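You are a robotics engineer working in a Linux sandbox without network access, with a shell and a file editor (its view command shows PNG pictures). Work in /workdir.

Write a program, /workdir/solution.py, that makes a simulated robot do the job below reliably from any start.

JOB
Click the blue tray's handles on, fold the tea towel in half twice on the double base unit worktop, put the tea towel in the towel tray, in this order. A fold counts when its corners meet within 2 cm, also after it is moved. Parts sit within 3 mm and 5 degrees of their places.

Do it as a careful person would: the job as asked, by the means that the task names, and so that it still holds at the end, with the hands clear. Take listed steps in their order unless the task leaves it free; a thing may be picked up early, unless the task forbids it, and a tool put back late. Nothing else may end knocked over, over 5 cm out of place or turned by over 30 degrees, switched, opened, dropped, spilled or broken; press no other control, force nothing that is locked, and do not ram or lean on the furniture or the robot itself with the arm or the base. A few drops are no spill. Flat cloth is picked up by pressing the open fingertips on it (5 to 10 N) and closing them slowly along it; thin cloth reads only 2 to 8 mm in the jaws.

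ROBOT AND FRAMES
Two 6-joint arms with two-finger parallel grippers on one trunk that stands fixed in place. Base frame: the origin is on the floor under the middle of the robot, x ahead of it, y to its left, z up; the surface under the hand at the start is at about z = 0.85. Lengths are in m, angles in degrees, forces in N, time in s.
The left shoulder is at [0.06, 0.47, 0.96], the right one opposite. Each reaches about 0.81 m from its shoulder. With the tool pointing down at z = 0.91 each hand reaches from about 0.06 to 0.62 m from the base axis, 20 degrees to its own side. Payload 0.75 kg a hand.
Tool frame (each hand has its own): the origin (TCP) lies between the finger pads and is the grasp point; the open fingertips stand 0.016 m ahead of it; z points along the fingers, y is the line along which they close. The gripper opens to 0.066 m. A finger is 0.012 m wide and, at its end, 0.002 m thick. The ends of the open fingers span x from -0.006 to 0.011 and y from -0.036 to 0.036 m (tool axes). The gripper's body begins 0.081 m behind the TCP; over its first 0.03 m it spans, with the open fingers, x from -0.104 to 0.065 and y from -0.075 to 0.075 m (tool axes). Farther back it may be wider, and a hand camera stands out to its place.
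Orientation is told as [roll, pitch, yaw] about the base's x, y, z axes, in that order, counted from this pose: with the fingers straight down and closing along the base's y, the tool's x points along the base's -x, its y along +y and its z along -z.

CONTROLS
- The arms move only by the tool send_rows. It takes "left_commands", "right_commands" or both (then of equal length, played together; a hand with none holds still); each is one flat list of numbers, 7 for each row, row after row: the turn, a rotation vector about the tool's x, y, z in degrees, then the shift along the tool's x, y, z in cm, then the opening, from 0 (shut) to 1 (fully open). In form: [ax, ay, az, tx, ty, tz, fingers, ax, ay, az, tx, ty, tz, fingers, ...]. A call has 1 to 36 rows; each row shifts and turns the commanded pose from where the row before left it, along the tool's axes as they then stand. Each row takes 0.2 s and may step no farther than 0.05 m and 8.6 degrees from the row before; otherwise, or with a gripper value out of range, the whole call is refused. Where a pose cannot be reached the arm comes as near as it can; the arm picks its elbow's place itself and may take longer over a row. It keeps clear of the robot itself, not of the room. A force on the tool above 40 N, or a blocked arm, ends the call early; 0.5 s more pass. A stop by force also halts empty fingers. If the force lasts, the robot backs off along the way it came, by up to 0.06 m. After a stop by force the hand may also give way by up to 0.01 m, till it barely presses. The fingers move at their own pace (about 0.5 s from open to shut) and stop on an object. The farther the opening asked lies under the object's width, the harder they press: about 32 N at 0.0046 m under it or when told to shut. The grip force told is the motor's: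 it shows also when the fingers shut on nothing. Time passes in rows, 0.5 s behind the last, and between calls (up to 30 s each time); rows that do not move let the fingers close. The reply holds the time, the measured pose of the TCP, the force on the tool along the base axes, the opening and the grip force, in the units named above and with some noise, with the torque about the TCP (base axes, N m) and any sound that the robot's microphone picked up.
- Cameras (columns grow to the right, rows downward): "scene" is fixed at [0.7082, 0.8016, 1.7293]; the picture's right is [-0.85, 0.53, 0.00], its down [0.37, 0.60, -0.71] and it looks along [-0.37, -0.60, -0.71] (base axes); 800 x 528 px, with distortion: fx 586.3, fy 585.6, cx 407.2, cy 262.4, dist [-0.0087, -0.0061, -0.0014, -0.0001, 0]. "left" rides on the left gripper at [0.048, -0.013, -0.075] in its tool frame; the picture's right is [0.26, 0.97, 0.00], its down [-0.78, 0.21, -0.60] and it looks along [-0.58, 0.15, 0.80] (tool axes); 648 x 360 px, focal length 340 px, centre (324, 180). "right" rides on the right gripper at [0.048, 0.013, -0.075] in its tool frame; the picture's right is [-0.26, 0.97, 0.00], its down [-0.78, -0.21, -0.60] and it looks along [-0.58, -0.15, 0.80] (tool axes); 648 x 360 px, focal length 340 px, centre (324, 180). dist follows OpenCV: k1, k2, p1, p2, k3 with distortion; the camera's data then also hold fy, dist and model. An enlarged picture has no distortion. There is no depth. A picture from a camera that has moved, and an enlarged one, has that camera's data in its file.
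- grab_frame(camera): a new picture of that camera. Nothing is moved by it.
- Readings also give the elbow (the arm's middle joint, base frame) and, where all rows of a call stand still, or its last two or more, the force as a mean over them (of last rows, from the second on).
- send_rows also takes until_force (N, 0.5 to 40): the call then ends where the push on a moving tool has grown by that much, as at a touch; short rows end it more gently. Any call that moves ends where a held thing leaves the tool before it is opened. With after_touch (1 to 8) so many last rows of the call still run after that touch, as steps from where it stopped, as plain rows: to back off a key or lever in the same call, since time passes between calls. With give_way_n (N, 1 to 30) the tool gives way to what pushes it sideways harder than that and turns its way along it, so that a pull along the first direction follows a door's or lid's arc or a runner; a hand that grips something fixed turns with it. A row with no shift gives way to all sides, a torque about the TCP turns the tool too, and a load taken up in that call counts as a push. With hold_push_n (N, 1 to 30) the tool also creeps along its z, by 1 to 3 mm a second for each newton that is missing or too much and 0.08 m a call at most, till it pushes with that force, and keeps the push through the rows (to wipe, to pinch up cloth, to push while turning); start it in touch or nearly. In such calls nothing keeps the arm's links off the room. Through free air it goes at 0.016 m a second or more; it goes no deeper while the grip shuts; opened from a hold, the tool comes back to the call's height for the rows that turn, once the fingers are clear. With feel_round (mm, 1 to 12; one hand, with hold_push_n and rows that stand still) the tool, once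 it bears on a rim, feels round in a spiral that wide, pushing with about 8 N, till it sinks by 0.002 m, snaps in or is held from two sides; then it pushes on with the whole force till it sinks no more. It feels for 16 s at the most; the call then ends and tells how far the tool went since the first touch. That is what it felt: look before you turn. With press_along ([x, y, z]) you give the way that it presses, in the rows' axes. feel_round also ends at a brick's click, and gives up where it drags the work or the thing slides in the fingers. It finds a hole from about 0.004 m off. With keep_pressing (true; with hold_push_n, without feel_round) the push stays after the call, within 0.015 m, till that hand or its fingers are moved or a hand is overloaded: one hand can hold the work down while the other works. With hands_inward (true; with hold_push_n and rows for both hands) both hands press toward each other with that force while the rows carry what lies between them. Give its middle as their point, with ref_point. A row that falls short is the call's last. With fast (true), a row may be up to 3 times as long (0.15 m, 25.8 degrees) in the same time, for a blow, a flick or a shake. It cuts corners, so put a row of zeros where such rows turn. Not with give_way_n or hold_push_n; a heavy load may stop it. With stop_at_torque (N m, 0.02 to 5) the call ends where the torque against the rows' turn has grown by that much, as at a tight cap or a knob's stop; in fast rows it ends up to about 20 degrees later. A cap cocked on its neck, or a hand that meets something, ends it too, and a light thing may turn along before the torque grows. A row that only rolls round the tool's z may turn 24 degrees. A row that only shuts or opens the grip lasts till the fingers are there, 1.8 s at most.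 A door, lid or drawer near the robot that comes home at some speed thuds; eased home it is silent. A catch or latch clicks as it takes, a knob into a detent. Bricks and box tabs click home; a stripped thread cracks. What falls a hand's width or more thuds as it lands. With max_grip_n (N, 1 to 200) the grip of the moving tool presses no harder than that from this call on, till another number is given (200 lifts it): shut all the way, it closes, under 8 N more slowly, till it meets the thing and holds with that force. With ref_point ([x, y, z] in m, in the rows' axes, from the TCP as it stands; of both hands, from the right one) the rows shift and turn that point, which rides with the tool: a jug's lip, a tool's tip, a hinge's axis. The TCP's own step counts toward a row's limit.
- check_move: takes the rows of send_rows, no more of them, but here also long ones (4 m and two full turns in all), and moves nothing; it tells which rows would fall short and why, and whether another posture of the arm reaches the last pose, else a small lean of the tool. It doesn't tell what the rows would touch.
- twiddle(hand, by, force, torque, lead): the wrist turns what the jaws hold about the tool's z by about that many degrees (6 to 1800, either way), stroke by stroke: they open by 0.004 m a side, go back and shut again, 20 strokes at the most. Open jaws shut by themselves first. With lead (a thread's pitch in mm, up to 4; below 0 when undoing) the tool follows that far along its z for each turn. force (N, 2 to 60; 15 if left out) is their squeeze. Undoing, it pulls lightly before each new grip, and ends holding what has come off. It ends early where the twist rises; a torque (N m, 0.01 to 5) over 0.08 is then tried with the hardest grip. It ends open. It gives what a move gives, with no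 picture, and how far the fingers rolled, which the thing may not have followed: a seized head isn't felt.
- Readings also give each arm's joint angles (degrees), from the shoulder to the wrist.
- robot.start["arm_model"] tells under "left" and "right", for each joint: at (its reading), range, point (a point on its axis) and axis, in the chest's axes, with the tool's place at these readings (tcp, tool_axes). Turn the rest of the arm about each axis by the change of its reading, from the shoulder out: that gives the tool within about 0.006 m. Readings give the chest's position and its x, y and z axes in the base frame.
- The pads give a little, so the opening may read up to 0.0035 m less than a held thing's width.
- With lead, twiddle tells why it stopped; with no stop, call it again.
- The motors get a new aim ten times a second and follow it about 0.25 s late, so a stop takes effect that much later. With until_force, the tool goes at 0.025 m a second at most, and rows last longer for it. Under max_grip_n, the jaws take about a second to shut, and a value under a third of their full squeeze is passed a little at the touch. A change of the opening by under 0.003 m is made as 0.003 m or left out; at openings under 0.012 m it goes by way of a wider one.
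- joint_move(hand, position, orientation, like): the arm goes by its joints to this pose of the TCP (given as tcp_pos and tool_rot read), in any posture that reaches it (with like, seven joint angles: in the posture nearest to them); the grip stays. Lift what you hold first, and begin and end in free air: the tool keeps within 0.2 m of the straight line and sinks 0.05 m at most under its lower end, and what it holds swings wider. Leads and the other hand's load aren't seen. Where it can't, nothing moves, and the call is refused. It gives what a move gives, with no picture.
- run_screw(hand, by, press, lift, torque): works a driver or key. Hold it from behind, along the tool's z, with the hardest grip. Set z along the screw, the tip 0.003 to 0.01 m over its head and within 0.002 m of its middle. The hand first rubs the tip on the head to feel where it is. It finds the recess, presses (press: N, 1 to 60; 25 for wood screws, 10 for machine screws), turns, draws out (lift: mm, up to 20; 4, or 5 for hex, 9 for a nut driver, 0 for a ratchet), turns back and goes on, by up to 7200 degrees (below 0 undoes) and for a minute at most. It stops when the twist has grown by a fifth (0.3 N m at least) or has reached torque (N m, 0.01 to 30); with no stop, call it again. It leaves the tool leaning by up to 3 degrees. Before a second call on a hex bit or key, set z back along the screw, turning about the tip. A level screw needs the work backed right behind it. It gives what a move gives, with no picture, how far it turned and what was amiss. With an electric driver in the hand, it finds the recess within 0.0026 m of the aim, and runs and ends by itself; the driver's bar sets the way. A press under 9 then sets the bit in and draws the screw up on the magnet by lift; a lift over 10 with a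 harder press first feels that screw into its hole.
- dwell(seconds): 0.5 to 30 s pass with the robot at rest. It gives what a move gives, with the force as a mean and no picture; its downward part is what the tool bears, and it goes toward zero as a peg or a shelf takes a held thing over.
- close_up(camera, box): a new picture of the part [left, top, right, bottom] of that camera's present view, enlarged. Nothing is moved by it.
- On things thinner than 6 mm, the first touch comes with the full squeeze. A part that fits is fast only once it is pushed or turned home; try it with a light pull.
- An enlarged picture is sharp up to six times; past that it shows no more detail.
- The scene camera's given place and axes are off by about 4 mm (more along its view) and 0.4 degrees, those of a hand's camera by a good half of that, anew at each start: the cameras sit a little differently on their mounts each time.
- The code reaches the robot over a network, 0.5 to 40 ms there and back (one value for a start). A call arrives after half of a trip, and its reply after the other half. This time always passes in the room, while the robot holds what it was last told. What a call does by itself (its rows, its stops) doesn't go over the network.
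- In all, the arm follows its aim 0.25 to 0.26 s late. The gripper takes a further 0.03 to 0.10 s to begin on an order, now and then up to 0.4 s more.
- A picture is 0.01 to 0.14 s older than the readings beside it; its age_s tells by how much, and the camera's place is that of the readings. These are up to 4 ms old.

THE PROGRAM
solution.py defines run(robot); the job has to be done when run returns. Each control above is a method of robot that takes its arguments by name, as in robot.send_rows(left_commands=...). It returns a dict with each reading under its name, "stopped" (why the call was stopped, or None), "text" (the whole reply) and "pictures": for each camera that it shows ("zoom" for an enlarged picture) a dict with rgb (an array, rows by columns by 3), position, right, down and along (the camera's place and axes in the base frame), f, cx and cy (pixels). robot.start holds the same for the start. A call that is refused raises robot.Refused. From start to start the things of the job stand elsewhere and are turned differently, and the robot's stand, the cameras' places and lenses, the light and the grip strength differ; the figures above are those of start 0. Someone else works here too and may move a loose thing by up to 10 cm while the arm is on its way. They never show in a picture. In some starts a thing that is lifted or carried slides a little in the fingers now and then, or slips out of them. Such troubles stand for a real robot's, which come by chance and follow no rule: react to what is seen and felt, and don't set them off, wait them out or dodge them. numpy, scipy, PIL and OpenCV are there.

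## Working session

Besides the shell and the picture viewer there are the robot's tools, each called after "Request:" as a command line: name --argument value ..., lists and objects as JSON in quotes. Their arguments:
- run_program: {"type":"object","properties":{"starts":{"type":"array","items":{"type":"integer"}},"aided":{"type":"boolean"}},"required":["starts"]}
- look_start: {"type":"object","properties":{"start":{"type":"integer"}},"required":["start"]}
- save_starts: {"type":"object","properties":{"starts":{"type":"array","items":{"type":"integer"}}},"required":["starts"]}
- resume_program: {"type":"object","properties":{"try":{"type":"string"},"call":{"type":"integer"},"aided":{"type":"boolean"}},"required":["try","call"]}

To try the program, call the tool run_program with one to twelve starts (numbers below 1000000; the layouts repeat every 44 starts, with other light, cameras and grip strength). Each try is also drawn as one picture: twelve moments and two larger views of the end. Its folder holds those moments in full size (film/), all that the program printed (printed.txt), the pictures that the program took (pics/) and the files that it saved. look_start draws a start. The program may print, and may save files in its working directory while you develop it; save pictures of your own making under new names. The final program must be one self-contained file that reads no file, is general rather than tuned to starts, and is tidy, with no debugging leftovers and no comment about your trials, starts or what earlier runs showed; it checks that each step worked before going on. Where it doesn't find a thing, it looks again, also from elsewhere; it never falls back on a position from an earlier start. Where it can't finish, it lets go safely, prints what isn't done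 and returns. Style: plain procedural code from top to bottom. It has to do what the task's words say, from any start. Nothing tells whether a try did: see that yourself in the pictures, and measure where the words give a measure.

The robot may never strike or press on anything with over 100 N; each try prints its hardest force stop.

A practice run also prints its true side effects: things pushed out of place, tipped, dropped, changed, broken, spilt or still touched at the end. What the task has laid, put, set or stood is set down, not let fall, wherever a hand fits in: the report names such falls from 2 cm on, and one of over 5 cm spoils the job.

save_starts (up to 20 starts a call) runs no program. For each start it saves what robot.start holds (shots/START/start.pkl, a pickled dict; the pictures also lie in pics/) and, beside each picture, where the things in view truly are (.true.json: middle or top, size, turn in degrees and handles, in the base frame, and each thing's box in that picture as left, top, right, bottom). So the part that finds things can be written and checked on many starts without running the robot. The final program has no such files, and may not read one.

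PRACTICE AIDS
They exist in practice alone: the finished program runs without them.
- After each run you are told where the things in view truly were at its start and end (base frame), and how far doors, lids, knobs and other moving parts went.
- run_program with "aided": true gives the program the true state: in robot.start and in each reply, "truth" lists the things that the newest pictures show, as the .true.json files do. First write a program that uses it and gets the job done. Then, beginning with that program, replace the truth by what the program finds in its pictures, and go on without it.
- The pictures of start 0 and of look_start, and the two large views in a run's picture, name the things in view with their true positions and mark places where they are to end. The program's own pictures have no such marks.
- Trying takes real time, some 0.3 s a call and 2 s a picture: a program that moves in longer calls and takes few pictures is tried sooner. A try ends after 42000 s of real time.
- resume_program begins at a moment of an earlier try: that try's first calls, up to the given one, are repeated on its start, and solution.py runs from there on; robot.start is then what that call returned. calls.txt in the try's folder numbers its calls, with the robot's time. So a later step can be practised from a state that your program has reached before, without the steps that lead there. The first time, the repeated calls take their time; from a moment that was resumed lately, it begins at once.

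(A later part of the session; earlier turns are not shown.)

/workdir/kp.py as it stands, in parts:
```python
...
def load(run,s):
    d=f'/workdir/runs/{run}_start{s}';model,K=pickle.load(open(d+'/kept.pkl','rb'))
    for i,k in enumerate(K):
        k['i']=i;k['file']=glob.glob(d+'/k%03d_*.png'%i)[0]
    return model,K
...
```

Request:
run_program --starts '[887,894,881,905,913,900,927,937,959,940,964,933]' --aided true

```text
start 887: the program ran to its end; ended at 278 s after 182 calls; force stops 0; side effects: none; picture: runs/039_start887/film.png
truly, at the start (base frame, m): towel tray middle [0.45, -0.37, 0.876], turned -90.0 degrees; tray handle middle [0.44, -0.315, 0.877], turned -94.0 degrees; tray handle middle [0.44, -0.405, 0.877], turned -86.0 degrees; tea towel middle [0.487, 0.007, 0.851], its own corners [[0.314, 0.191, 0.855], [0.341, -0.171, 0.854], [0.641, -0.166, 0.852], [0.615, 0.197, 0.851]], 100% lying open; double base unit worktop top [0.648, 0.135, 0.85], turned -90.0 degrees; cloth tray top [0.45, -0.37, 0.854], turned -90.0 degrees; steel mixing bowl middle [0.48, 0.34, 0.912], turned -90.0 degrees; kettle switch middle [0.65, -0.419, 0.888], turned to 0.0 degrees (shut 0.0, open 14.0); food waste caddy lid middle [0.779, 0.33, 1.045], turned to -0.0 degrees (shut 0.0, open 108.0); mug middle [0.64, -0.59, 0.897], turned -120.0 degrees; kettle lid middle [0.759, -0.404, 1.065], turned to -0.0 degrees (shut 0.0, open 82.0); food waste caddy middle [0.78, 0.33, 0.944], turned -90.0 degrees
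truly, at the end (base frame, m): towel tray middle [0.449, -0.37, 0.876], turned -89.0 degrees; tray handle middle [0.448, -0.242, 0.913], turned -89.0 degrees; tray handle middle [0.45, -0.498, 0.913], turned -89.0 degrees; tea towel middle [0.449, -0.364, 0.859], its own corners [[0.54, -0.283, 0.855], [0.527, -0.288, 0.859], [0.534, -0.281, 0.863], [0.533, -0.296, 0.855]], 29% lying open; double base unit worktop top [0.648, 0.135, 0.85], turned -90.0 degrees; cloth tray top [0.449, -0.37, 0.854], turned -89.0 degrees; steel mixing bowl middle [0.48, 0.34, 0.912], turned -90.0 degrees
truly, parts that move: kettle switch turns from 0 (shut) to 14 (open) degrees: 0 at the start, 0 to 0 on the way, 0 at the end; food waste caddy lid turns from 0 (shut) to 108 (open) degrees: -0 at the start, -0 to -0 on the way, -0 at the end; kettle lid turns from 0 (shut) to 82 (open) degrees: -0 at the start, -0 to -0 on the way, -0 at the end; food waste caddy handle turns from -94 (shut) to 94 (open) degrees: -94 at the start, -94 to -94 on the way, -94 at the end; left double base unit door turns from 0 (shut) to 108 (open) degrees: 0 at the start, 0 to 0 on the way, 0 at the end; right double base unit door turns from 0 (shut) to 108 (open) degrees: 0 at the start, 0 to 0 on the way, 0 at the end; top drawer slides from 0 (shut) to 565 (open) mm: 0 at the start, 0 to 0 on the way, 0 at the end; second drawer slides from 0 (shut) to 565 (open) mm: 0 at the start, 0 to 0 on the way, 0 at the end

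start 894: the program ran to its end; ended at 319 s after 204 calls; force stops 0; side effects: none; picture: runs/039_start894/film.png
truly, at the start (base frame, m): towel tray middle [0.42, -0.204, 0.876], turned 93.0 degrees; tray handle middle [0.432, -0.259, 0.877], turned 89.0 degrees; tray handle middle [0.428, -0.169, 0.877], turned 97.0 degrees; tea towel middle [0.45, 0.138, 0.851], its own corners [[0.278, 0.323, 0.855], [0.303, -0.04, 0.854], [0.603, -0.036, 0.852], [0.579, 0.327, 0.851]], 100% lying open; double base unit worktop top [0.598, 0.285, 0.85], turned -90.0 degrees; cloth tray top [0.42, -0.204, 0.854], turned 93.0 degrees; tumbler middle [0.62, -0.6, 0.896], turned -90.0 degrees
truly, at the end (base frame, m): towel tray middle [0.419, -0.203, 0.876], turned 93.0 degrees; tray handle middle [0.424, -0.33, 0.913], turned 93.0 degrees; tray handle middle [0.413, -0.075, 0.913], turned 93.0 degrees; tea towel middle [0.417, -0.196, 0.859], its own corners [[0.498, -0.104, 0.855], [0.486, -0.116, 0.861], [0.493, -0.112, 0.867], [0.494, -0.117, 0.855]], 28% lying open; double base unit worktop top [0.598, 0.285, 0.85], turned -90.0 degrees; cloth tray top [0.419, -0.203, 0.854], turned 93.0 degrees; steel mixing bowl middle [0.43, 0.49, 0.912], turned -90.0 degrees
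truly, parts that move: kettle switch turns from 0 (shut) to 14 (open) degrees: 0 at the start, 0 to 0 on the way, 0 at the end; food waste caddy lid turns from 0 (shut) to 108 (open) degrees: -0 at the start, -0 to -0 on the way, -0 at the end; right double base unit door turns from 0 (shut) to 108 (open) degrees: 0 at the start, 0 to 0 on the way, 0 at the end; kettle lid turns from 0 (shut) to 82 (open) degrees: -0 at the start, -0 to -0 on the way, -0 at the end; food waste caddy handle turns from -94 (shut) to 94 (open) degrees: -94 at the start, -94 to -94 on the way, -94 at the end; top drawer slides from 0 (shut) to 565 (open) mm: 0 at the start, 0 to 0 on the way, 0 at the end; second drawer slides from 0 (shut) to 565 (open) mm: 0 at the start, 0 to 0 on the way, 0 at the end; third drawer slides from 0 (shut) to 565 (open) mm: 0 at the start, 0 to 0 on the way, 0 at the end

start 881: the program ran to its end; ended at 278 s after 178 calls; force stops 0; side effects: none; picture: runs/039_start881/film.png
truly, at the start (base frame, m): towel tray middle [0.4, -0.301, 0.876], turned -88.0 degrees; tray handle middle [0.388, -0.247, 0.877], turned -92.0 degrees; tray handle middle [0.392, -0.336, 0.877], turned -84.0 degrees; tea towel middle [0.424, 0.088, 0.851], its own corners [[0.252, 0.273, 0.855], [0.277, -0.09, 0.854], [0.577, -0.085, 0.852], [0.553, 0.277, 0.851]], 100% lying open; double base unit worktop top [0.598, 0.235, 0.85], turned -90.0 degrees; cloth tray top [0.4, -0.301, 0.854], turned -88.0 degrees; kettle switch middle [0.6, -0.319, 0.888], turned to 0.0 degrees (shut 0.0, open 14.0); mug middle [0.59, -0.49, 0.897], turned -120.0 degrees; kettle lid middle [0.709, -0.303, 1.065], turned to -0.0 degrees (shut 0.0, open 82.0);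 electric kettle middle [0.699, -0.33, 0.964], turned -110.0 degrees; top drawer middle [0.528, -0.425, 0.726], slid to 0.0 (shut 0.0, open 0.565); kettle base middle [0.71, -0.3, 0.861], turned -110.0 degrees; tumbler middle [0.62, -0.65, 0.896], turned -90.0 degrees
truly, at the end (base frame, m): towel tray middle [0.4, -0.3, 0.876], turned -88.0 degrees; tray handle middle [0.394, -0.172, 0.913], turned -88.0 degrees; tray handle middle [0.405, -0.428, 0.913], turned -88.0 degrees; tea towel middle [0.404, -0.299, 0.861], its own corners [[0.484, -0.207, 0.856], [0.469, -0.213, 0.86], [0.48, -0.206, 0.862], [0.481, -0.223, 0.855]], 27% lying open; double base unit worktop top [0.598, 0.235, 0.85], turned -90.0 degrees; cloth tray top [0.4, -0.3, 0.854], turned -88.0 degrees; steel mixing bowl middle [0.43, 0.44, 0.912], turned -90.0 degrees
truly, parts that move: kettle switch turns from 0 (shut) to 14 (open) degrees: 0 at the start, 0 to 0 on the way, 0 at the end; kettle lid turns from 0 (shut) to 82 (open) degrees: -0 at the start, -0 to -0 on the way, -0 at the end; top drawer slides from 0 (shut) to 565 (open) mm: 0 at the start, 0 to 0 on the way, 0 at the end; food waste caddy lid turns from 0 (shut) to 108 (open) degrees: -0 at the start, -0 to -0 on the way, -0 at the end; food waste caddy handle turns from -94 (shut) to 94 (open) degrees: -94 at the start, -94 to -94 on the way, -94 at the end; right double base unit door turns from 0 (shut) to 108 (open) degrees: 0 at the start, 0 to 0 on the way, 0 at the end; second drawer slides from 0 (shut) to 565 (open) mm: 0 at the start, 0 to 0 on the way, 0 at the end; third drawer slides from 0 (shut) to 565 (open) mm: 0 at the start, 0 to 0 on the way, 0 at the end

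start 905: the program ran to its end; ended at 300 s after 187 calls; force stops 0; side effects: none; picture: runs/039_start905/film.png
truly, at the start (base frame, m): towel tray middle [0.397, -0.262, 0.876], turned -179.0 degrees; tray handle middle [0.452, -0.251, 0.877], turned 177.0 degrees; tray handle middle [0.362, -0.252, 0.877], turned -175.0 degrees; tea towel middle [0.45, 0.088, 0.851], its own corners [[0.278, 0.273, 0.855], [0.303, -0.09, 0.854], [0.603, -0.086, 0.852], [0.579, 0.277, 0.851]], 100% lying open; double base unit worktop top [0.598, 0.235, 0.85], turned -90.0 degrees; cloth tray top [0.397, -0.262, 0.854], turned -179.0 degrees; kettle switch middle [0.6, -0.319, 0.888], turned to 0.0 degrees (shut 0.0, open 14.0); kettle lid middle [0.709, -0.303, 1.065], turned to -0.0 degrees (shut 0.0, open 82.0); mug middle [0.59, -0.49, 0.897], turned -120.0 degrees
truly, at the end (base frame, m): towel tray middle [0.397, -0.263, 0.876], turned -178.0 degrees; tray handle middle [0.525, -0.26, 0.913], turned -178.0 degrees; tray handle middle [0.269, -0.267, 0.913], turned -178.0 degrees; tea towel middle [0.398, -0.262, 0.859], its own corners [[0.308, -0.178, 0.855], [0.317, -0.188, 0.86], [0.312, -0.183, 0.864], [0.319, -0.189, 0.855]], 28% lying open; double base unit worktop top [0.598, 0.235, 0.85], turned -90.0 degrees; cloth tray top [0.397, -0.263, 0.854], turned -178.0 degrees; steel mixing bowl middle [0.43, 0.44, 0.912], turned -90.0 degrees
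truly, parts that move: kettle switch turns from 0 (shut) to 14 (open) degrees: 0 at the start, 0 to 0 on the way, 0 at the end; kettle lid turns from 0 (shut) to 82 (open) degrees: -0 at the start, -0 to -0 on the way, -0 at the end; food waste caddy lid turns from 0 (shut) to 108 (open) degrees: -0 at the start, -0 to -0 on the way, -0 at the end; food waste caddy handle turns from -94 (shut) to 94 (open) degrees: -94 at the start, -94 to -94 on the way, -94 at the end; right double base unit door turns from 0 (shut) to 108 (open) degrees: 0 at the start, 0 to 0 on the way, 0 at the end; left double base unit door turns from 0 (shut) to 108 (open) degrees: 0 at the start, 0 to 0 on the way, 0 at the end; top drawer slides from 0 (shut) to 565 (open) mm: 0 at the start, 0 to 0 on the way, 0 at the end; second drawer slides from 0 (shut) to 565 (open) mm: 0 at the start, 0 to 0 on the way, 0 at the end

start 913: the program ran to its end; ended at 312 s after 200 calls; force stops 0; side effects: none; picture: runs/039_start913/film.png
truly, at the start (base frame, m): towel tray middle [0.447, -0.378, 0.876], turned -93.0 degrees; tray handle middle [0.44, -0.322, 0.877], turned -97.0 degrees; tray handle middle [0.435, -0.412, 0.877], turned -89.0 degrees; tea towel middle [0.566, -0.008, 0.851], its own corners [[0.39, 0.173, 0.855], [0.422, -0.188, 0.854], [0.723, -0.178, 0.852], [0.691, 0.184, 0.851]], 100% lying open; double base unit worktop top [0.648, 0.135, 0.85], turned -90.0 degrees; cloth tray top [0.447, -0.378, 0.854], turned -93.0 degrees; steel mixing bowl middle [0.48, 0.34, 0.912], turned -90.0 degrees; kettle switch middle [0.65, -0.419, 0.888], turned to 0.0 degrees (shut 0.0, open 14.0); kettle lid middle [0.759, -0.403, 1.065], turned to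 -0.0 degrees (shut 0.0, open 82.0); mug middle [0.64, -0.59, 0.897], turned -120.0 degrees; food waste caddy lid middle [0.779, 0.33, 1.045], turned to -0.0 degrees (shut 0.0, open 108.0); electric kettle middle [0.749, -0.43, 0.964], turned -110.0 degrees; food waste caddy middle [0.78, 0.33, 0.944], turned -90.0 degrees
truly, at the end (base frame, m): towel tray middle [0.447, -0.378, 0.876], turned -93.0 degrees; tray handle middle [0.454, -0.25, 0.913], turned -93.0 degrees; tray handle middle [0.439, -0.506, 0.913], turned -93.0 degrees; tea towel middle [0.446, -0.373, 0.859], its own corners [[0.537, -0.295, 0.855], [0.528, -0.299, 0.86], [0.536, -0.294, 0.864], [0.528, -0.306, 0.855]], 28% lying open; double base unit worktop top [0.648, 0.135, 0.85], turned -90.0 degrees; cloth tray top [0.447, -0.378, 0.854], turned -93.0 degrees; steel mixing bowl middle [0.48, 0.34, 0.912], turned -90.0 degrees
truly, parts that move: kettle switch turns from 0 (shut) to 14 (open) degrees: 0 at the start, 0 to 0 on the way, 0 at the end; kettle lid turns from 0 (shut) to 82 (open) degrees: -0 at the start, -0 to -0 on the way, -0 at the end; food waste caddy lid turns from 0 (shut) to 108 (open) degrees: -0 at the start, -0 to -0 on the way, -0 at the end; food waste caddy handle turns from -94 (shut) to 94 (open) degrees: -94 at the start, -94 to -94 on the way, -94 at the end; left double base unit door turns from 0 (shut) to 108 (open) degrees: 0 at the start, 0 to 0 on the way, 0 at the end; right double base unit door turns from 0 (shut) to 108 (open) degrees: 0 at the start, 0 to 0 on the way, 0 at the end; top drawer slides from 0 (shut) to 565 (open) mm: 0 at the start, 0 to 0 on the way, 0 at the end; second drawer slides from 0 (shut) to 565 (open) mm: 0 at the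 start, 0 to 0 on the way, 0 at the end

start 900: the program ran to its end; ended at 264 s after 177 calls; force stops 0; side effects: none; picture: runs/039_start900/film.png
truly, at the start (base frame, m): towel tray middle [0.388, -0.293, 0.876], turned -95.0 degrees; tray handle middle [0.383, -0.237, 0.877], turned -99.0 degrees; tray handle middle [0.375, -0.327, 0.877], turned -91.0 degrees; tea towel middle [0.462, 0.1, 0.851], its own corners [[0.301, 0.295, 0.855], [0.304, -0.068, 0.854], [0.605, -0.082, 0.852], [0.602, 0.281, 0.851]], 100% lying open; double base unit worktop top [0.598, 0.235, 0.85], turned -90.0 degrees; cloth tray top [0.388, -0.293, 0.854], turned -95.0 degrees; kettle switch middle [0.6, -0.319, 0.888], turned to 0.0 degrees (shut 0.0, open 14.0); mug middle [0.59, -0.49, 0.897], turned -120.0 degrees; kettle lid middle [0.709, -0.304, 1.065], turned to -0.0 degrees (shut 0.0, open 82.0); electric kettle middle [0.699, -0.33, 0.964], turned -110.0 degrees; kettle base middle [0.71, -0.3, 0.861], turned -110.0 degrees; tumbler middle [0.62, -0.65, 0.896], turned -90.0 degrees; steel mixing bowl middle [0.43, 0.44, 0.912], turned -90.0 degrees
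truly, at the end (base frame, m): towel tray middle [0.388, -0.291, 0.876], turned -95.0 degrees; tray handle middle [0.4, -0.164, 0.913], turned -95.0 degrees; tray handle middle [0.376, -0.419, 0.913], turned -96.0 degrees; tea towel middle [0.398, -0.288, 0.861], its own corners [[0.486, -0.2, 0.855], [0.474, -0.212, 0.86], [0.483, -0.207, 0.863], [0.479, -0.215, 0.855]], 27% lying open; double base unit worktop top [0.598, 0.235, 0.85], turned -90.0 degrees; cloth tray top [0.388, -0.291, 0.854], turned -95.0 degrees; steel mixing bowl middle [0.43, 0.44, 0.912], turned -90.0 degrees
truly, parts that move: kettle switch turns from 0 (shut) to 14 (open) degrees: 0 at the start, 0 to 0 on the way, 0 at the end; kettle lid turns from 0 (shut) to 82 (open) degrees: -0 at the start, -0 to -0 on the way, -0 at the end; food waste caddy lid turns from 0 (shut) to 108 (open) degrees: -0 at the start, -0 to -0 on the way, -0 at the end; right double base unit door turns from 0 (shut) to 108 (open) degrees: 0 at the start, 0 to 0 on the way, 0 at the end; food waste caddy handle turns from -94 (shut) to 94 (open) degrees: -94 at the start, -94 to -94 on the way, -94 at the end; left double base unit door turns from 0 (shut) to 108 (open) degrees: 0 at the start, 0 to 0 on the way, 0 at the end; top drawer slides from 0 (shut) to 565 (open) mm: 0 at the start, 0 to 0 on the way, 0 at the end; second drawer slides from 0 (shut) to 565 (open) mm: 0 at the start, 0 to 0 on the way, 0 at the end

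start 927: the program ran to its end; ended at 311 s after 194 calls; force stops 0; side effects: none; picture: runs/039_start927/film.png
truly, at the start (base frame, m): towel tray middle [0.404, -0.266, 0.876], turned -91.0 degrees; tray handle middle [0.395, -0.211, 0.877], turned -95.0 degrees; tray handle middle [0.393, -0.301, 0.877], turned -87.0 degrees; tea towel middle [0.469, 0.101, 0.851], its own corners [[0.287, 0.276, 0.855], [0.333, -0.084, 0.854], [0.632, -0.063, 0.852], [0.587, 0.297, 0.851]], 100% lying open; double base unit worktop top [0.598, 0.235, 0.85], turned -90.0 degrees; cloth tray top [0.404, -0.266, 0.854], turned -91.0 degrees; kettle switch middle [0.6, -0.319, 0.888], turned to 0.0 degrees (shut 0.0, open 14.0); steel mixing bowl middle [0.43, 0.44, 0.912], turned -90.0 degrees; kettle lid middle [0.709, -0.303, 1.065], turned to -0.0 degrees (shut 0.0, open 82.0)
truly, at the end (base frame, m): towel tray middle [0.404, -0.265, 0.876], turned -91.0 degrees; tray handle middle [0.407, -0.138, 0.913], turned -91.0 degrees; tray handle middle [0.402, -0.393, 0.913], turned -91.0 degrees; tea towel middle [0.411, -0.261, 0.859], its own corners [[0.491, -0.171, 0.855], [0.482, -0.181, 0.859], [0.491, -0.172, 0.863], [0.489, -0.185, 0.855]], 29% lying open; double base unit worktop top [0.598, 0.235, 0.85], turned -90.0 degrees; cloth tray top [0.404, -0.265, 0.854], turned -91.0 degrees; steel mixing bowl middle [0.43, 0.44, 0.912], turned -90.0 degrees
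truly, parts that move: kettle switch turns from 0 (shut) to 14 (open) degrees: 0 at the start, 0 to 0 on the way, 0 at the end; kettle lid turns from 0 (shut) to 82 (open) degrees: -0 at the start, -0 to -0 on the way, -0 at the end; food waste caddy lid turns from 0 (shut) to 108 (open) degrees: -0 at the start, -0 to -0 on the way, -0 at the end; right double base unit door turns from 0 (shut) to 108 (open) degrees: 0 at the start, 0 to 0 on the way, 0 at the end; food waste caddy handle turns from -94 (shut) to 94 (open) degrees: -94 at the start, -94 to -94 on the way, -94 at the end; left double base unit door turns from 0 (shut) to 108 (open) degrees: 0 at the start, 0 to 0 on the way, 0 at the end; top drawer slides from 0 (shut) to 565 (open) mm: 0 at the start, 0 to 0 on the way, 0 at the end; second drawer slides from 0 (shut) to 565 (open) mm: 0 at the start, 0 to 0 on the way, 0 at the end

start 937: the program ran to its end; ended at 276 s after 183 calls; force stops 0; side effects: none; picture: runs/039_start937/film.png
truly, at the start (base frame, m): towel tray middle [0.452, -0.347, 0.876], turned -88.0 degrees; tray handle middle [0.441, -0.293, 0.877], turned -92.0 degrees; tray handle middle [0.443, -0.383, 0.877], turned -84.0 degrees; tea towel middle [0.52, 0.033, 0.851], its own corners [[0.348, 0.218, 0.855], [0.373, -0.145, 0.854], [0.674, -0.14, 0.852], [0.649, 0.222, 0.851]], 100% lying open; double base unit worktop top [0.648, 0.185, 0.85], turned -90.0 degrees; cloth tray top [0.452, -0.347, 0.854], turned -88.0 degrees; kettle switch middle [0.65, -0.369, 0.888], turned to 0.0 degrees (shut 0.0, open 14.0); mug middle [0.64, -0.54, 0.897], turned -120.0 degrees; kettle lid middle [0.759, -0.354, 1.065], turned to -0.0 degrees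 (shut 0.0, open 82.0); electric kettle middle [0.749, -0.38, 0.964], turned -110.0 degrees; steel mixing bowl middle [0.48, 0.39, 0.912], turned -90.0 degrees; kettle base middle [0.76, -0.35, 0.861], turned -110.0 degrees
truly, at the end (base frame, m): towel tray middle [0.451, -0.348, 0.876], turned -89.0 degrees; tray handle middle [0.449, -0.22, 0.913], turned -89.0 degrees; tray handle middle [0.454, -0.476, 0.913], turned -89.0 degrees; tea towel middle [0.453, -0.362, 0.859], its own corners [[0.533, -0.269, 0.855], [0.523, -0.278, 0.86], [0.526, -0.269, 0.864], [0.527, -0.284, 0.855]], 29% lying open; double base unit worktop top [0.648, 0.185, 0.85], turned -90.0 degrees; cloth tray top [0.451, -0.348, 0.854], turned -89.0 degrees; steel mixing bowl middle [0.48, 0.39, 0.912], turned -90.0 degrees
truly, parts that move: kettle switch turns from 0 (shut) to 14 (open) degrees: 0 at the start, 0 to 0 on the way, 0 at the end; kettle lid turns from 0 (shut) to 82 (open) degrees: -0 at the start, -0 to -0 on the way, -0 at the end; food waste caddy lid turns from 0 (shut) to 108 (open) degrees: -0 at the start, -0 to -0 on the way, -0 at the end; food waste caddy handle turns from -94 (shut) to 94 (open) degrees: -94 at the start, -94 to -94 on the way, -94 at the end; left double base unit door turns from 0 (shut) to 108 (open) degrees: 0 at the start, 0 to 0 on the way, 0 at the end; right double base unit door turns from 0 (shut) to 108 (open) degrees: 0 at the start, 0 to 0 on the way, 0 at the end; top drawer slides from 0 (shut) to 565 (open) mm: 0 at the start, 0 to 0 on the way, 0 at the end; second drawer slides from 0 (shut) to 565 (open) mm: 0 at the start, 0 to 0 on the way, 0 at the end

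start 959: the program ran to its end; ended at 302 s after 190 calls; force stops 0; side effects: none; picture: runs/039_start959/film.png
truly, at the start (base frame, m): towel tray middle [0.434, -0.261, 0.876], turned 0.0 degrees; tray handle middle [0.379, -0.271, 0.877], turned -4.0 degrees; tray handle middle [0.469, -0.271, 0.877], turned 4.0 degrees; tea towel middle [0.475, 0.077, 0.851], its own corners [[0.302, 0.261, 0.855], [0.329, -0.102, 0.854], [0.629, -0.095, 0.852], [0.603, 0.267, 0.851]], 100% lying open; double base unit worktop top [0.598, 0.235, 0.85], turned -90.0 degrees; cloth tray top [0.434, -0.261, 0.854], turned 0.0 degrees; kettle switch middle [0.6, -0.319, 0.888], turned to 0.0 degrees (shut 0.0, open 14.0); kettle lid middle [0.709, -0.304, 1.065], turned to -0.0 degrees (shut 0.0, open 82.0); mug middle [0.59, -0.49, 0.897], turned -120.0 degrees; steel mixing bowl middle [0.43, 0.44, 0.912], turned -90.0 degrees; electric kettle middle [0.699, -0.33, 0.964], turned -110.0 degrees
truly, at the end (base frame, m): towel tray middle [0.434, -0.261, 0.876], turned 0.0 degrees; tray handle middle [0.306, -0.261, 0.913], turned 0.0 degrees; tray handle middle [0.562, -0.261, 0.913], turned 1.0 degrees; tea towel middle [0.44, -0.261, 0.859], its own corners [[0.342, -0.189, 0.855], [0.352, -0.198, 0.86], [0.347, -0.189, 0.864], [0.353, -0.193, 0.855]], 28% lying open; double base unit worktop top [0.598, 0.235, 0.85], turned -90.0 degrees; cloth tray top [0.434, -0.261, 0.854], turned 0.0 degrees; steel mixing bowl middle [0.43, 0.44, 0.912], turned -90.0 degrees
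truly, parts that move: kettle switch turns from 0 (shut) to 14 (open) degrees: 0 at the start, 0 to 0 on the way, 0 at the end; kettle lid turns from 0 (shut) to 82 (open) degrees: -0 at the start, -0 to -0 on the way, -0 at the end; food waste caddy lid turns from 0 (shut) to 108 (open) degrees: -0 at the start, -0 to -0 on the way, -0 at the end; food waste caddy handle turns from -94 (shut) to 94 (open) degrees: -94 at the start, -94 to -94 on the way, -94 at the end; right double base unit door turns from 0 (shut) to 108 (open) degrees: 0 at the start, 0 to 0 on the way, 0 at the end; left double base unit door turns from 0 (shut) to 108 (open) degrees: 0 at the start, 0 to 0 on the way, 0 at the end; top drawer slides from 0 (shut) to 565 (open) mm: 0 at the start, 0 to 0 on the way, 0 at the end; second drawer slides from 0 (shut) to 565 (open) mm: 0 at the start, 0 to 0 on the way, 0 at the end

start 940: the program ran to its end; ended at 276 s after 181 calls; force stops 0; side effects: none; picture: runs/039_start940/film.png
truly, at the start (base frame, m): towel tray middle [0.389, -0.316, 0.876], turned 98.0 degrees; tray handle middle [0.407, -0.37, 0.877], turned 94.0 degrees; tray handle middle [0.394, -0.28, 0.877], turned 102.0 degrees; tea towel middle [0.431, 0.144, 0.851], its own corners [[0.268, 0.337, 0.855], [0.275, -0.026, 0.854], [0.576, -0.036, 0.852], [0.569, 0.327, 0.851]], 100% lying open; double base unit worktop top [0.598, 0.285, 0.85], turned -90.0 degrees; cloth tray top [0.389, -0.316, 0.854], turned 98.0 degrees; kettle switch middle [0.6, -0.269, 0.888], turned to 0.0 degrees (shut 0.0, open 14.0); mug middle [0.59, -0.44, 0.897], turned -120.0 degrees; kettle lid middle [0.709, -0.253, 1.065], turned to -0.0 degrees (shut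 0.0, open 82.0); electric kettle middle [0.699, -0.28, 0.964], turned -110.0 degrees; kettle base middle [0.71, -0.25, 0.861], turned -110.0 degrees
truly, at the end (base frame, m): towel tray middle [0.39, -0.317, 0.876], turned 98.0 degrees; tray handle middle [0.407, -0.444, 0.913], turned 97.0 degrees; tray handle middle [0.372, -0.19, 0.913], turned 97.0 degrees; tea towel middle [0.395, -0.311, 0.86], its own corners [[0.464, -0.21, 0.855], [0.451, -0.223, 0.86], [0.458, -0.214, 0.866], [0.462, -0.221, 0.855]], 27% lying open; double base unit worktop top [0.598, 0.285, 0.85], turned -90.0 degrees; cloth tray top [0.39, -0.317, 0.854], turned 98.0 degrees; steel mixing bowl middle [0.43, 0.49, 0.912], turned -90.0 degrees
truly, parts that move: kettle switch turns from 0 (shut) to 14 (open) degrees: 0 at the start, 0 to 0 on the way, 0 at the end; kettle lid turns from 0 (shut) to 82 (open) degrees: -0 at the start, -0 to -0 on the way, -0 at the end; right double base unit door turns from 0 (shut) to 108 (open) degrees: 0 at the start, 0 to 0 on the way, 0 at the end; food waste caddy lid turns from 0 (shut) to 108 (open) degrees: -0 at the start, -0 to -0 on the way, -0 at the end; food waste caddy handle turns from -94 (shut) to 94 (open) degrees: -94 at the start, -94 to -94 on the way, -94 at the end; left double base unit door turns from 0 (shut) to 108 (open) degrees: 0 at the start, 0 to 0 on the way, 0 at the end; top drawer slides from 0 (shut) to 565 (open) mm: 0 at the start, 0 to 0 on the way, 0 at the end; second drawer slides from 0 (shut) to 565 (open) mm: 0 at the start, 0 to 0 on the way, 0 at the end

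start 964: the program ran to its end; ended at 286 s after 188 calls; force stops 0; side effects: none; picture: runs/039_start964/film.png
truly, at the start (base frame, m): towel tray middle [0.429, -0.411, 0.876], turned -89.0 degrees; tray handle middle [0.418, -0.356, 0.877], turned -93.0 degrees; tray handle middle [0.42, -0.446, 0.877], turned -85.0 degrees; tea towel middle [0.526, 0.0, 0.851], its own corners [[0.362, 0.192, 0.855], [0.371, -0.171, 0.854], [0.672, -0.18, 0.852], [0.662, 0.183, 0.851]], 100% lying open; double base unit worktop top [0.648, 0.135, 0.85], turned -90.0 degrees; cloth tray top [0.429, -0.411, 0.854], turned -89.0 degrees; steel mixing bowl middle [0.48, 0.34, 0.912], turned -90.0 degrees; kettle switch middle [0.65, -0.419, 0.888], turned to 0.0 degrees (shut 0.0, open 14.0); food waste caddy lid middle [0.779, 0.33, 1.045], turned to -0.0 degrees (shut 0.0, open 108.0); mug middle [0.64, -0.59, 0.897], turned -120.0 degrees; kettle lid middle [0.759, -0.403, 1.065], turned to -0.0 degrees (shut 0.0, open 82.0)
truly, at the end (base frame, m): towel tray middle [0.43, -0.41, 0.876], turned -89.0 degrees; tray handle middle [0.428, -0.282, 0.913], turned -89.0 degrees; tray handle middle [0.432, -0.538, 0.913], turned -89.0 degrees; tea towel middle [0.435, -0.394, 0.859], its own corners [[0.516, -0.302, 0.856], [0.5, -0.306, 0.86], [0.506, -0.301, 0.864], [0.505, -0.314, 0.855]], 29% lying open; double base unit worktop top [0.648, 0.135, 0.85], turned -90.0 degrees; cloth tray top [0.43, -0.41, 0.854], turned -89.0 degrees; steel mixing bowl middle [0.48, 0.34, 0.912], turned -90.0 degrees
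truly, parts that move: kettle switch turns from 0 (shut) to 14 (open) degrees: 0 at the start, 0 to 0 on the way, 0 at the end; food waste caddy lid turns from 0 (shut) to 108 (open) degrees: -0 at the start, -0 to -0 on the way, -0 at the end; kettle lid turns from 0 (shut) to 82 (open) degrees: -0 at the start, -0 to -0 on the way, -0 at the end; food waste caddy handle turns from -94 (shut) to 94 (open) degrees: -94 at the start, -94 to -94 on the way, -94 at the end; left double base unit door turns from 0 (shut) to 108 (open) degrees: 0 at the start, 0 to 0 on the way, 0 at the end; right double base unit door turns from 0 (shut) to 108 (open) degrees: 0 at the start, 0 to 0 on the way, 0 at the end; top drawer slides from 0 (shut) to 565 (open) mm: 0 at the start, 0 to 0 on the way, 0 at the end; second drawer slides from 0 (shut) to 565 (open) mm: 0 at the start, 0 to 0 on the way, 0 at the end

start 933: the program ran to its end; ended at 293 s after 186 calls; force stops 0; side effects: none; picture: runs/039_start933/film.png
truly, at the start (base frame, m): towel tray middle [0.384, -0.285, 0.876], turned -86.0 degrees; tray handle middle [0.37, -0.23, 0.877], turned -90.0 degrees; tray handle middle [0.377, -0.32, 0.877], turned -82.0 degrees; tea towel middle [0.494, 0.096, 0.851], its own corners [[0.317, 0.276, 0.855], [0.352, -0.086, 0.854], [0.652, -0.072, 0.852], [0.618, 0.289, 0.851]], 100% lying open; double base unit worktop top [0.598, 0.235, 0.85], turned -90.0 degrees; cloth tray top [0.384, -0.285, 0.854], turned -86.0 degrees; kettle switch middle [0.6, -0.319, 0.888], turned to 0.0 degrees (shut 0.0, open 14.0); kettle lid middle [0.709, -0.303, 1.065], turned to -0.0 degrees (shut 0.0, open 82.0); steel mixing bowl middle [0.43, 0.44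, 0.912], turned -90.0 degrees; mug middle [0.59, -0.49, 0.897], turned -120.0 degrees
truly, at the end (base frame, m): towel tray middle [0.383, -0.285, 0.876], turned -86.0 degrees; tray handle middle [0.374, -0.157, 0.913], turned -86.0 degrees; tray handle middle [0.393, -0.413, 0.913], turned -86.0 degrees; tea towel middle [0.389, -0.283, 0.859], its own corners [[0.469, -0.188, 0.856], [0.458, -0.198, 0.859], [0.462, -0.189, 0.863], [0.464, -0.203, 0.855]], 29% lying open; double base unit worktop top [0.598, 0.235, 0.85], turned -90.0 degrees; cloth tray top [0.383, -0.285, 0.854], turned -86.0 degrees; steel mixing bowl middle [0.43, 0.44, 0.912], turned -90.0 degrees
truly, parts that move: kettle switch turns from 0 (shut) to 14 (open) degrees: 0 at the start, 0 to 0 on the way, 0 at the end; kettle lid turns from 0 (shut) to 82 (open) degrees: -0 at the start, -0 to -0 on the way, -0 at the end; food waste caddy lid turns from 0 (shut) to 108 (open) degrees: -0 at the start, -0 to -0 on the way, -0 at the end; right double base unit door turns from 0 (shut) to 108 (open) degrees: 0 at the start, 0 to 0 on the way, 0 at the end; food waste caddy handle turns from -94 (shut) to 94 (open) degrees: -94 at the start, -94 to -94 on the way, -94 at the end; left double base unit door turns from 0 (shut) to 108 (open) degrees: 0 at the start, 0 to 0 on the way, 0 at the end; top drawer slides from 0 (shut) to 565 (open) mm: 0 at the start, 0 to 0 on the way, 0 at the end; second drawer slides from 0 (shut) to 565 (open) mm: 0 at the start, 0 to 0 on the way, 0 at the end
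```

```bash
cd /workdir; python st3.py 039; python st1.py 039 | tail -16; python dec.py 039 | tail -17; grep -hE "UNDONE|PACKET|STRIP|SNAPS" runs/039_*/log.txt | awk '{$1="";print}' | cut -c1-44 | paste - - - - ; python - <<'EOF'
import numpy as np
F=np.load('/tmp/st3.npz')['F'];E=np.load('/tmp/st3.npz')['E']
np.set_printoptions(precision=1,suppress=True,linewidth=200)
for n,G in (('f',F),('e',E)): print(n,'b',(G[:,0]-G[:,3]).mean(0),'t',(G[:,2]-G[:,1]).mean(0),'mid',((G[:,1]+G[:,2]-G[:,0])/2).mean(0),((G[:,1]+G[:,2]-G[:,0])/2).std(0))
EOF
```

```text
           f: along 0 1 2 | shift along 0 1 2 | shift across 0 1 2 | over | tabs held | tabs hang | sink | w | f e
039 881     29]  12   3  15 |   2  -3  -3 |   4   5   5 |  28  21  33  17 |  29  24  37  12 |  28  22  36  11 |   0   1   0 | 0.0034 | 19.3 18.4
039 887     29]  13   3  12 |   1  -2  -1 |   0  -2   0 |  30  24  33  19 |  33  28  39  16 |  31  26  37  14 |   0   0  -4 | 0.0031 | 18.4 17.0
039 894     29]  14  -2   4 |  -1  -3  -1 |   2  -1   2 |  29  21  28  18 |  33  26  35  17 |  31  24  34  15 |   0   0  -3 | 0.0035 | 21.6 18.0
039 900     29]  14   0  11 |   1  -2  -3 |   2   3   2 |  33  23  35  20 |  37  27  40  19 |  37  27  41  19 |   0   1  -2 | 0.0032 | 15.2 17.7
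039 905     29]  15   5  12 |   0  -3  -3 |   1  -1   0 |  32  25  33  19 |  32  26  35  15 |  33  26  35  16 |  -1   1   0 | 0.0035 | 15.7 15.6
039 913     29]  13   6  16 |   1  -1  -2 |   1  -2  -0 |  24  18  28  12 |  29  25  37  10 |  28  24  36   9 |   2  -1  -4 | 0.0033 | 19.3 17.0
039 927     36]  12   1  14 |  -1  -3  -3 |   2   3   4 |  30  21  35  18 |  30  22  37  15 |  31  23  37  17 |   2   0   1 | 0.0036 | 17.3 15.4
039 933     36]  14   2  11 |   0  -2  -1 |   3   2   3 |  31  22  32  19 |  32  23  34  13 |  30  21  32  11 |   1   0   0 | 0.0034 | 16.5 16.2
039 937     36]  15   5  13 |   0  -3  -2 |   2   0   3 |  27  20  28  15 |  29  22  32  11 |  28  20  31  10 |   2  -1  -2 | 0.0034 | 18.8 17.5
039 940     36]  12  -2   9 |  -2  -6  -5 |   2   3   4 |  34  24  36  23 |  23  24  38  21 |  22  21  35  20 |   3  -1   0 | 0.0034 | 15.3 19.1
039 959     36]  14   3  13 |  -3  -5  -6 |   3  -1   1 |  29  22  33  18 |  28  20  32  13 |  26  19  30  11 |   0   0   3 | 0.0036 | 15.6 14.4
039 964     36]  16   6  14 |   1  -3  -3 |   3   4   4 |  30  22  30  14 |  27  21  29   9 |  29  22  31  10 |  -1   1   1 | 0.0035 | 17.0 17.0
f mean [[13.759413295057149, 2.213954560864859, 0.33333333333333365], [2.4742199535211706, 6.324410429929162, 5.750000000000006], [12.01143633426689, 4.1144452940122145, 10.666666666666677]] 
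f sd [[1.2, 2.7, 0.5], [2.6, 2.8, 2.0], [3.1, 3.2, 2.7]]
039_start881       4    10    15    11    19    18     3    -1    -1     0     9     1    15    -9    12    12    15    16    17     5     0     4     0     7     1    14
039_start887       4    12    14    10    21    19     5    -1    -1    -1     8    -1    12    -7    13    10    16    17    17     7     1     3     0     8     0    13
039_start894       5    11    11     7    19    17     6    -1     1     0     8     1    12    -6    12     9    12    14    16     7     0     4     0     8    -2     7
039_start900       6    11    14     9    18    16     2    -3     0     0     8    -1    14    -8    12    11    13    16    19     8     1     3     0     8     2    12
039_start905      12     8    15    10    21    25    10     0    -1     0    11     2    15    -5    10    10    13    15    16     6     0     3     0     6     0    12
039_start913       7     9    14     7    18    18     4    -4    -1     1     9    -1    10    -9    11    13    19    21    21     8     3     5     1     9    -2    16
039_start927       4    10    13     9    19    17     4    -1     1     0     8     1    11   -10    13    12    15    16    16     4     1     4     1     8     0    13
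039_start933       8    10    12     4    21    20     8    -2     0     0    10     3    10    -3    13    11    15    16    16     5     2     2     2     9    -2    12
039_start937       7    11    11     8    19    16     5    -1     0     1     9    -2    10    -3    13    12    14    16    19     7     0     0     0    14     1    12
039_start940       5    10    12    10    17    16     4    -2     0    -1     9     1    10    -8    14    11    14    16    16     5     2     0    -2     8    -2    10
039_start959       7     9    13    10    21    17     4    -2     0     1     9     1    13   -10     8    11    13    15    17     6     1     5     0    14     0    11
039_start964      13    10    11     7    17    17     6    -4    -1     2    13    -1     8    -4    11    15    18    19    27    12     4     5     2    10     1    16
mean             6.8  10.1  12.9   8.5  19.3  18.0   5.1  -1.8  -0.2   0.2   9.2   0.3  11.7  -6.8  11.8  11.4  14.8  16.4  18.1   6.7   1.2   3.2   0.3   9.1  -0.2  12.3
sd               2.9   1.0   1.4   1.9   1.4   2.4   2.1   1.2   0.7   0.8   1.4   1.4   2.1   2.5   1.6   1.5   2.0   1.8   3.1   2.0   1.2   1.7   1.0   2.4   1.4   2.4
corr            1.00 -0.53 -0.15 -0.31 -0.08  0.47  0.64 -0.28 -0.42  0.62  0.91  0.03 -0.21  1.00  0.22  0.05 -0.01 -0.08  0.25  0.35  0.07 -0.43  0.34  0.14 -0.01 -0.05
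L/R corr 0.5698204813000254
                  mx    my    ex    ey   m1x   m1y   m2x   m2y    hx    hy   tex   tey   dnx   dny fallx fally   plx   ply   trx   trz  lagx  lagy   yaw  free
039_start881     6.0   4.0   1.0  -2.0   3.0   2.0   5.0  -1.0   1.0   1.0  11.6   1.2  -0.5 -13.0  23.5  -3.0 -20.0 -16.0   4.0 -18.0   4.0   0.0  -5.6 355.0
039_start887     6.0   6.0   1.0  -2.0   1.0   0.0   2.0   0.0   0.0   2.0   5.6   3.9   0.0  -8.5  17.0  -4.5 -19.0 -16.0   2.0 -13.5   6.0  -1.0  -4.1 357.0
039_start894    -3.0   6.0   2.0  -1.5   3.0   2.0   3.0  -3.0  -3.0   2.0   2.5   1.0  -3.0 -10.0  16.0  -5.0 -17.0 -15.0   0.0 -11.0   7.0  10.0  -4.9 359.0
039_start900    -1.0   1.0   0.0  -3.5   3.0   2.0   6.0  -2.0   1.0   2.0   9.7   0.9  -0.5  -7.0  23.5  -9.0 -26.0 -15.0   1.0 -16.0   7.0   2.0  -7.5 354.0
039_start905     2.0   1.0   2.0  -0.5   3.0   2.0   5.0  -1.0   1.0   2.0   6.0  -2.4  -2.0  -9.5  20.0  -7.5 -22.0 -13.0  -0.5 -15.0   6.0   0.0  -7.2 352.0
039_start913     6.0   1.0   0.0  -1.5   4.0   2.0   1.0   1.0   0.0   2.0   9.1   0.3  -1.5  -9.0  21.5  -7.0 -19.0 -15.0  -0.5 -14.0   4.0   5.0  -6.2 354.0
039_start927     2.0   0.0   2.0  -1.0   7.0   5.0   4.0  -3.0   1.0   1.0   9.6  -0.6  -1.5 -11.5  23.5  -7.5 -26.0 -16.0   0.5 -18.0   8.0   4.0  -9.9 354.0
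039_start933     3.0   4.0   3.0  -0.5   5.0   2.0   3.0  -2.0   0.0   2.0   6.9  -0.8  -3.0  -6.5  21.0 -10.5 -22.0 -14.0  -2.5 -14.0   5.0  -1.0 -10.3 353.0
039_start937     5.0   4.0   0.5  -2.5   2.0   2.0   2.0  -2.0   0.0   1.0   7.3   0.6  -0.5  -7.0  18.5  -7.0 -19.0 -13.0   1.5 -14.5   5.0  -1.0  -7.7 356.0
039_start940     0.0   4.0   1.5  -1.0   3.0   2.0   4.0   0.0  -3.0   0.0   8.5   3.7  -3.5 -10.0  25.5  -3.0 -26.0 -15.0   1.0 -17.0   7.0   4.0  -6.9 352.0
039_start959     2.0   1.0   0.0  -3.0   3.0   2.0   4.0  -1.0   1.0   1.0   7.2  -1.1  -1.0 -13.0  19.0  -6.0 -21.0 -16.0   5.5 -18.5   6.0   6.0  -8.8 355.0
039_start964     6.0   3.0   0.5  -3.5   2.0   1.0   1.0  -3.0   0.0   2.0   7.2  -2.2  -0.5  -6.0  19.5  -8.0 -21.0 -10.0  -0.5 -12.0   6.0  -2.0  -8.3 354.0
mean             2.8   2.9   1.1  -1.9   3.2   2.0   3.3  -1.4  -0.1   1.5   7.6   0.4  -1.5  -9.2  20.7  -6.5 -21.5 -14.5   1.0 -15.1   5.9   2.2  -7.3 354.6
sd               2.9   2.0   0.9   1.0   1.5   1.1   1.5   1.3   1.4   0.6   2.3   1.9   1.1   2.3   2.8   2.2   2.9   1.7   2.1   2.3   1.2   3.5   1.8   1.9
corr along      0.62 -0.77 -0.40 -0.15  0.28  0.26 -0.09  0.23  0.78  0.03  0.61 -0.50  0.48 -0.07  0.32 -0.33 -0.21  0.14  0.09 -0.41 -0.33 -0.36 -0.41 -0.51
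along -1.2066666666666668 2.2111133444991515
 SNAPS 2 [(26, 0), (63, 0), (63, 0)]	 STRIP [[4, 10], [-12, 10]]	 PACKET [17, -2, 0] 2.3	 UNDONE []
 SNAPS 2 [(26, 0), (63, 0), (63, 0)]	 STRIP [[5, 10], [-9, 10]]	 PACKET [10, 1, 0] 0.6	 UNDONE []
 SNAPS 2 [(26, 0), (63, 0), (63, 0)]	 STRIP [[7, 10], [-10, 10]]	 PACKET [8, -4, 0] 0.4	 UNDONE []
 SNAPS 2 [(26, 0), (63, 0), (63, 0)]	 STRIP [[7, 10], [-9, 10]]	 PACKET [11, -2, 0] -0.9	 UNDONE []
 SNAPS 2 [(26, 0), (63, 0), (63, 0)]	 STRIP [[13, 10], [-7, 10]]	 PACKET [9, -3, 0] -2.4	 UNDONE []
 SNAPS 2 [(26, 0), (63, 0), (63, 0)]	 STRIP [[7, 9], [-11, 9]]	 PACKET [14, -2, 0] 1.9	 UNDONE []
 SNAPS 2 [(26, 0), (63, 0), (63, 0)]	 STRIP [[5, 10], [-11, 10]]	 PACKET [15, -5, 0] 0.4	 UNDONE []
 SNAPS 2 [(26, 0), (63, 0), (63, 0)]	 STRIP [[8, 10], [-6, 10]]	 PACKET [12, -1, 0] 0.2	 UNDONE []
 SNAPS 2 [(26, 0), (63, 0), (63, 0)]	 STRIP [[8, 10], [-8, 10]]	 PACKET [12, -1, 0] -1.1	 UNDONE []
 SNAPS 2 [(26, 0), (63, 0), (63, 0)]	 STRIP [[6, 10], [-9, 11]]	 PACKET [9, 2, 0] 0.6	 UNDONE []
 SNAPS 2 [(26, 0), (63, 0), (63, 0)]	 STRIP [[7, 10], [-11, 10]]	 PACKET [10, -5, 0] -1.4	 UNDONE []
 SNAPS 2 [(26, 0), (63, 0), (63, 0)]	 STRIP [[13, 10], [-6, 10]]	 PACKET [10, -2, 0] -5.3	 UNDONE []
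f b [13.8  2.2  0.3] t [ 9.5 -2.2  4.9] mid [0.4 4.1 8. ] [2.6 2.5 2.3]
e b [13.7  4.4  0.3] t [ 9.6 -0.9  4.1] mid [-2.5  4.7  6.8] [2.5 2.9 1. ]
```

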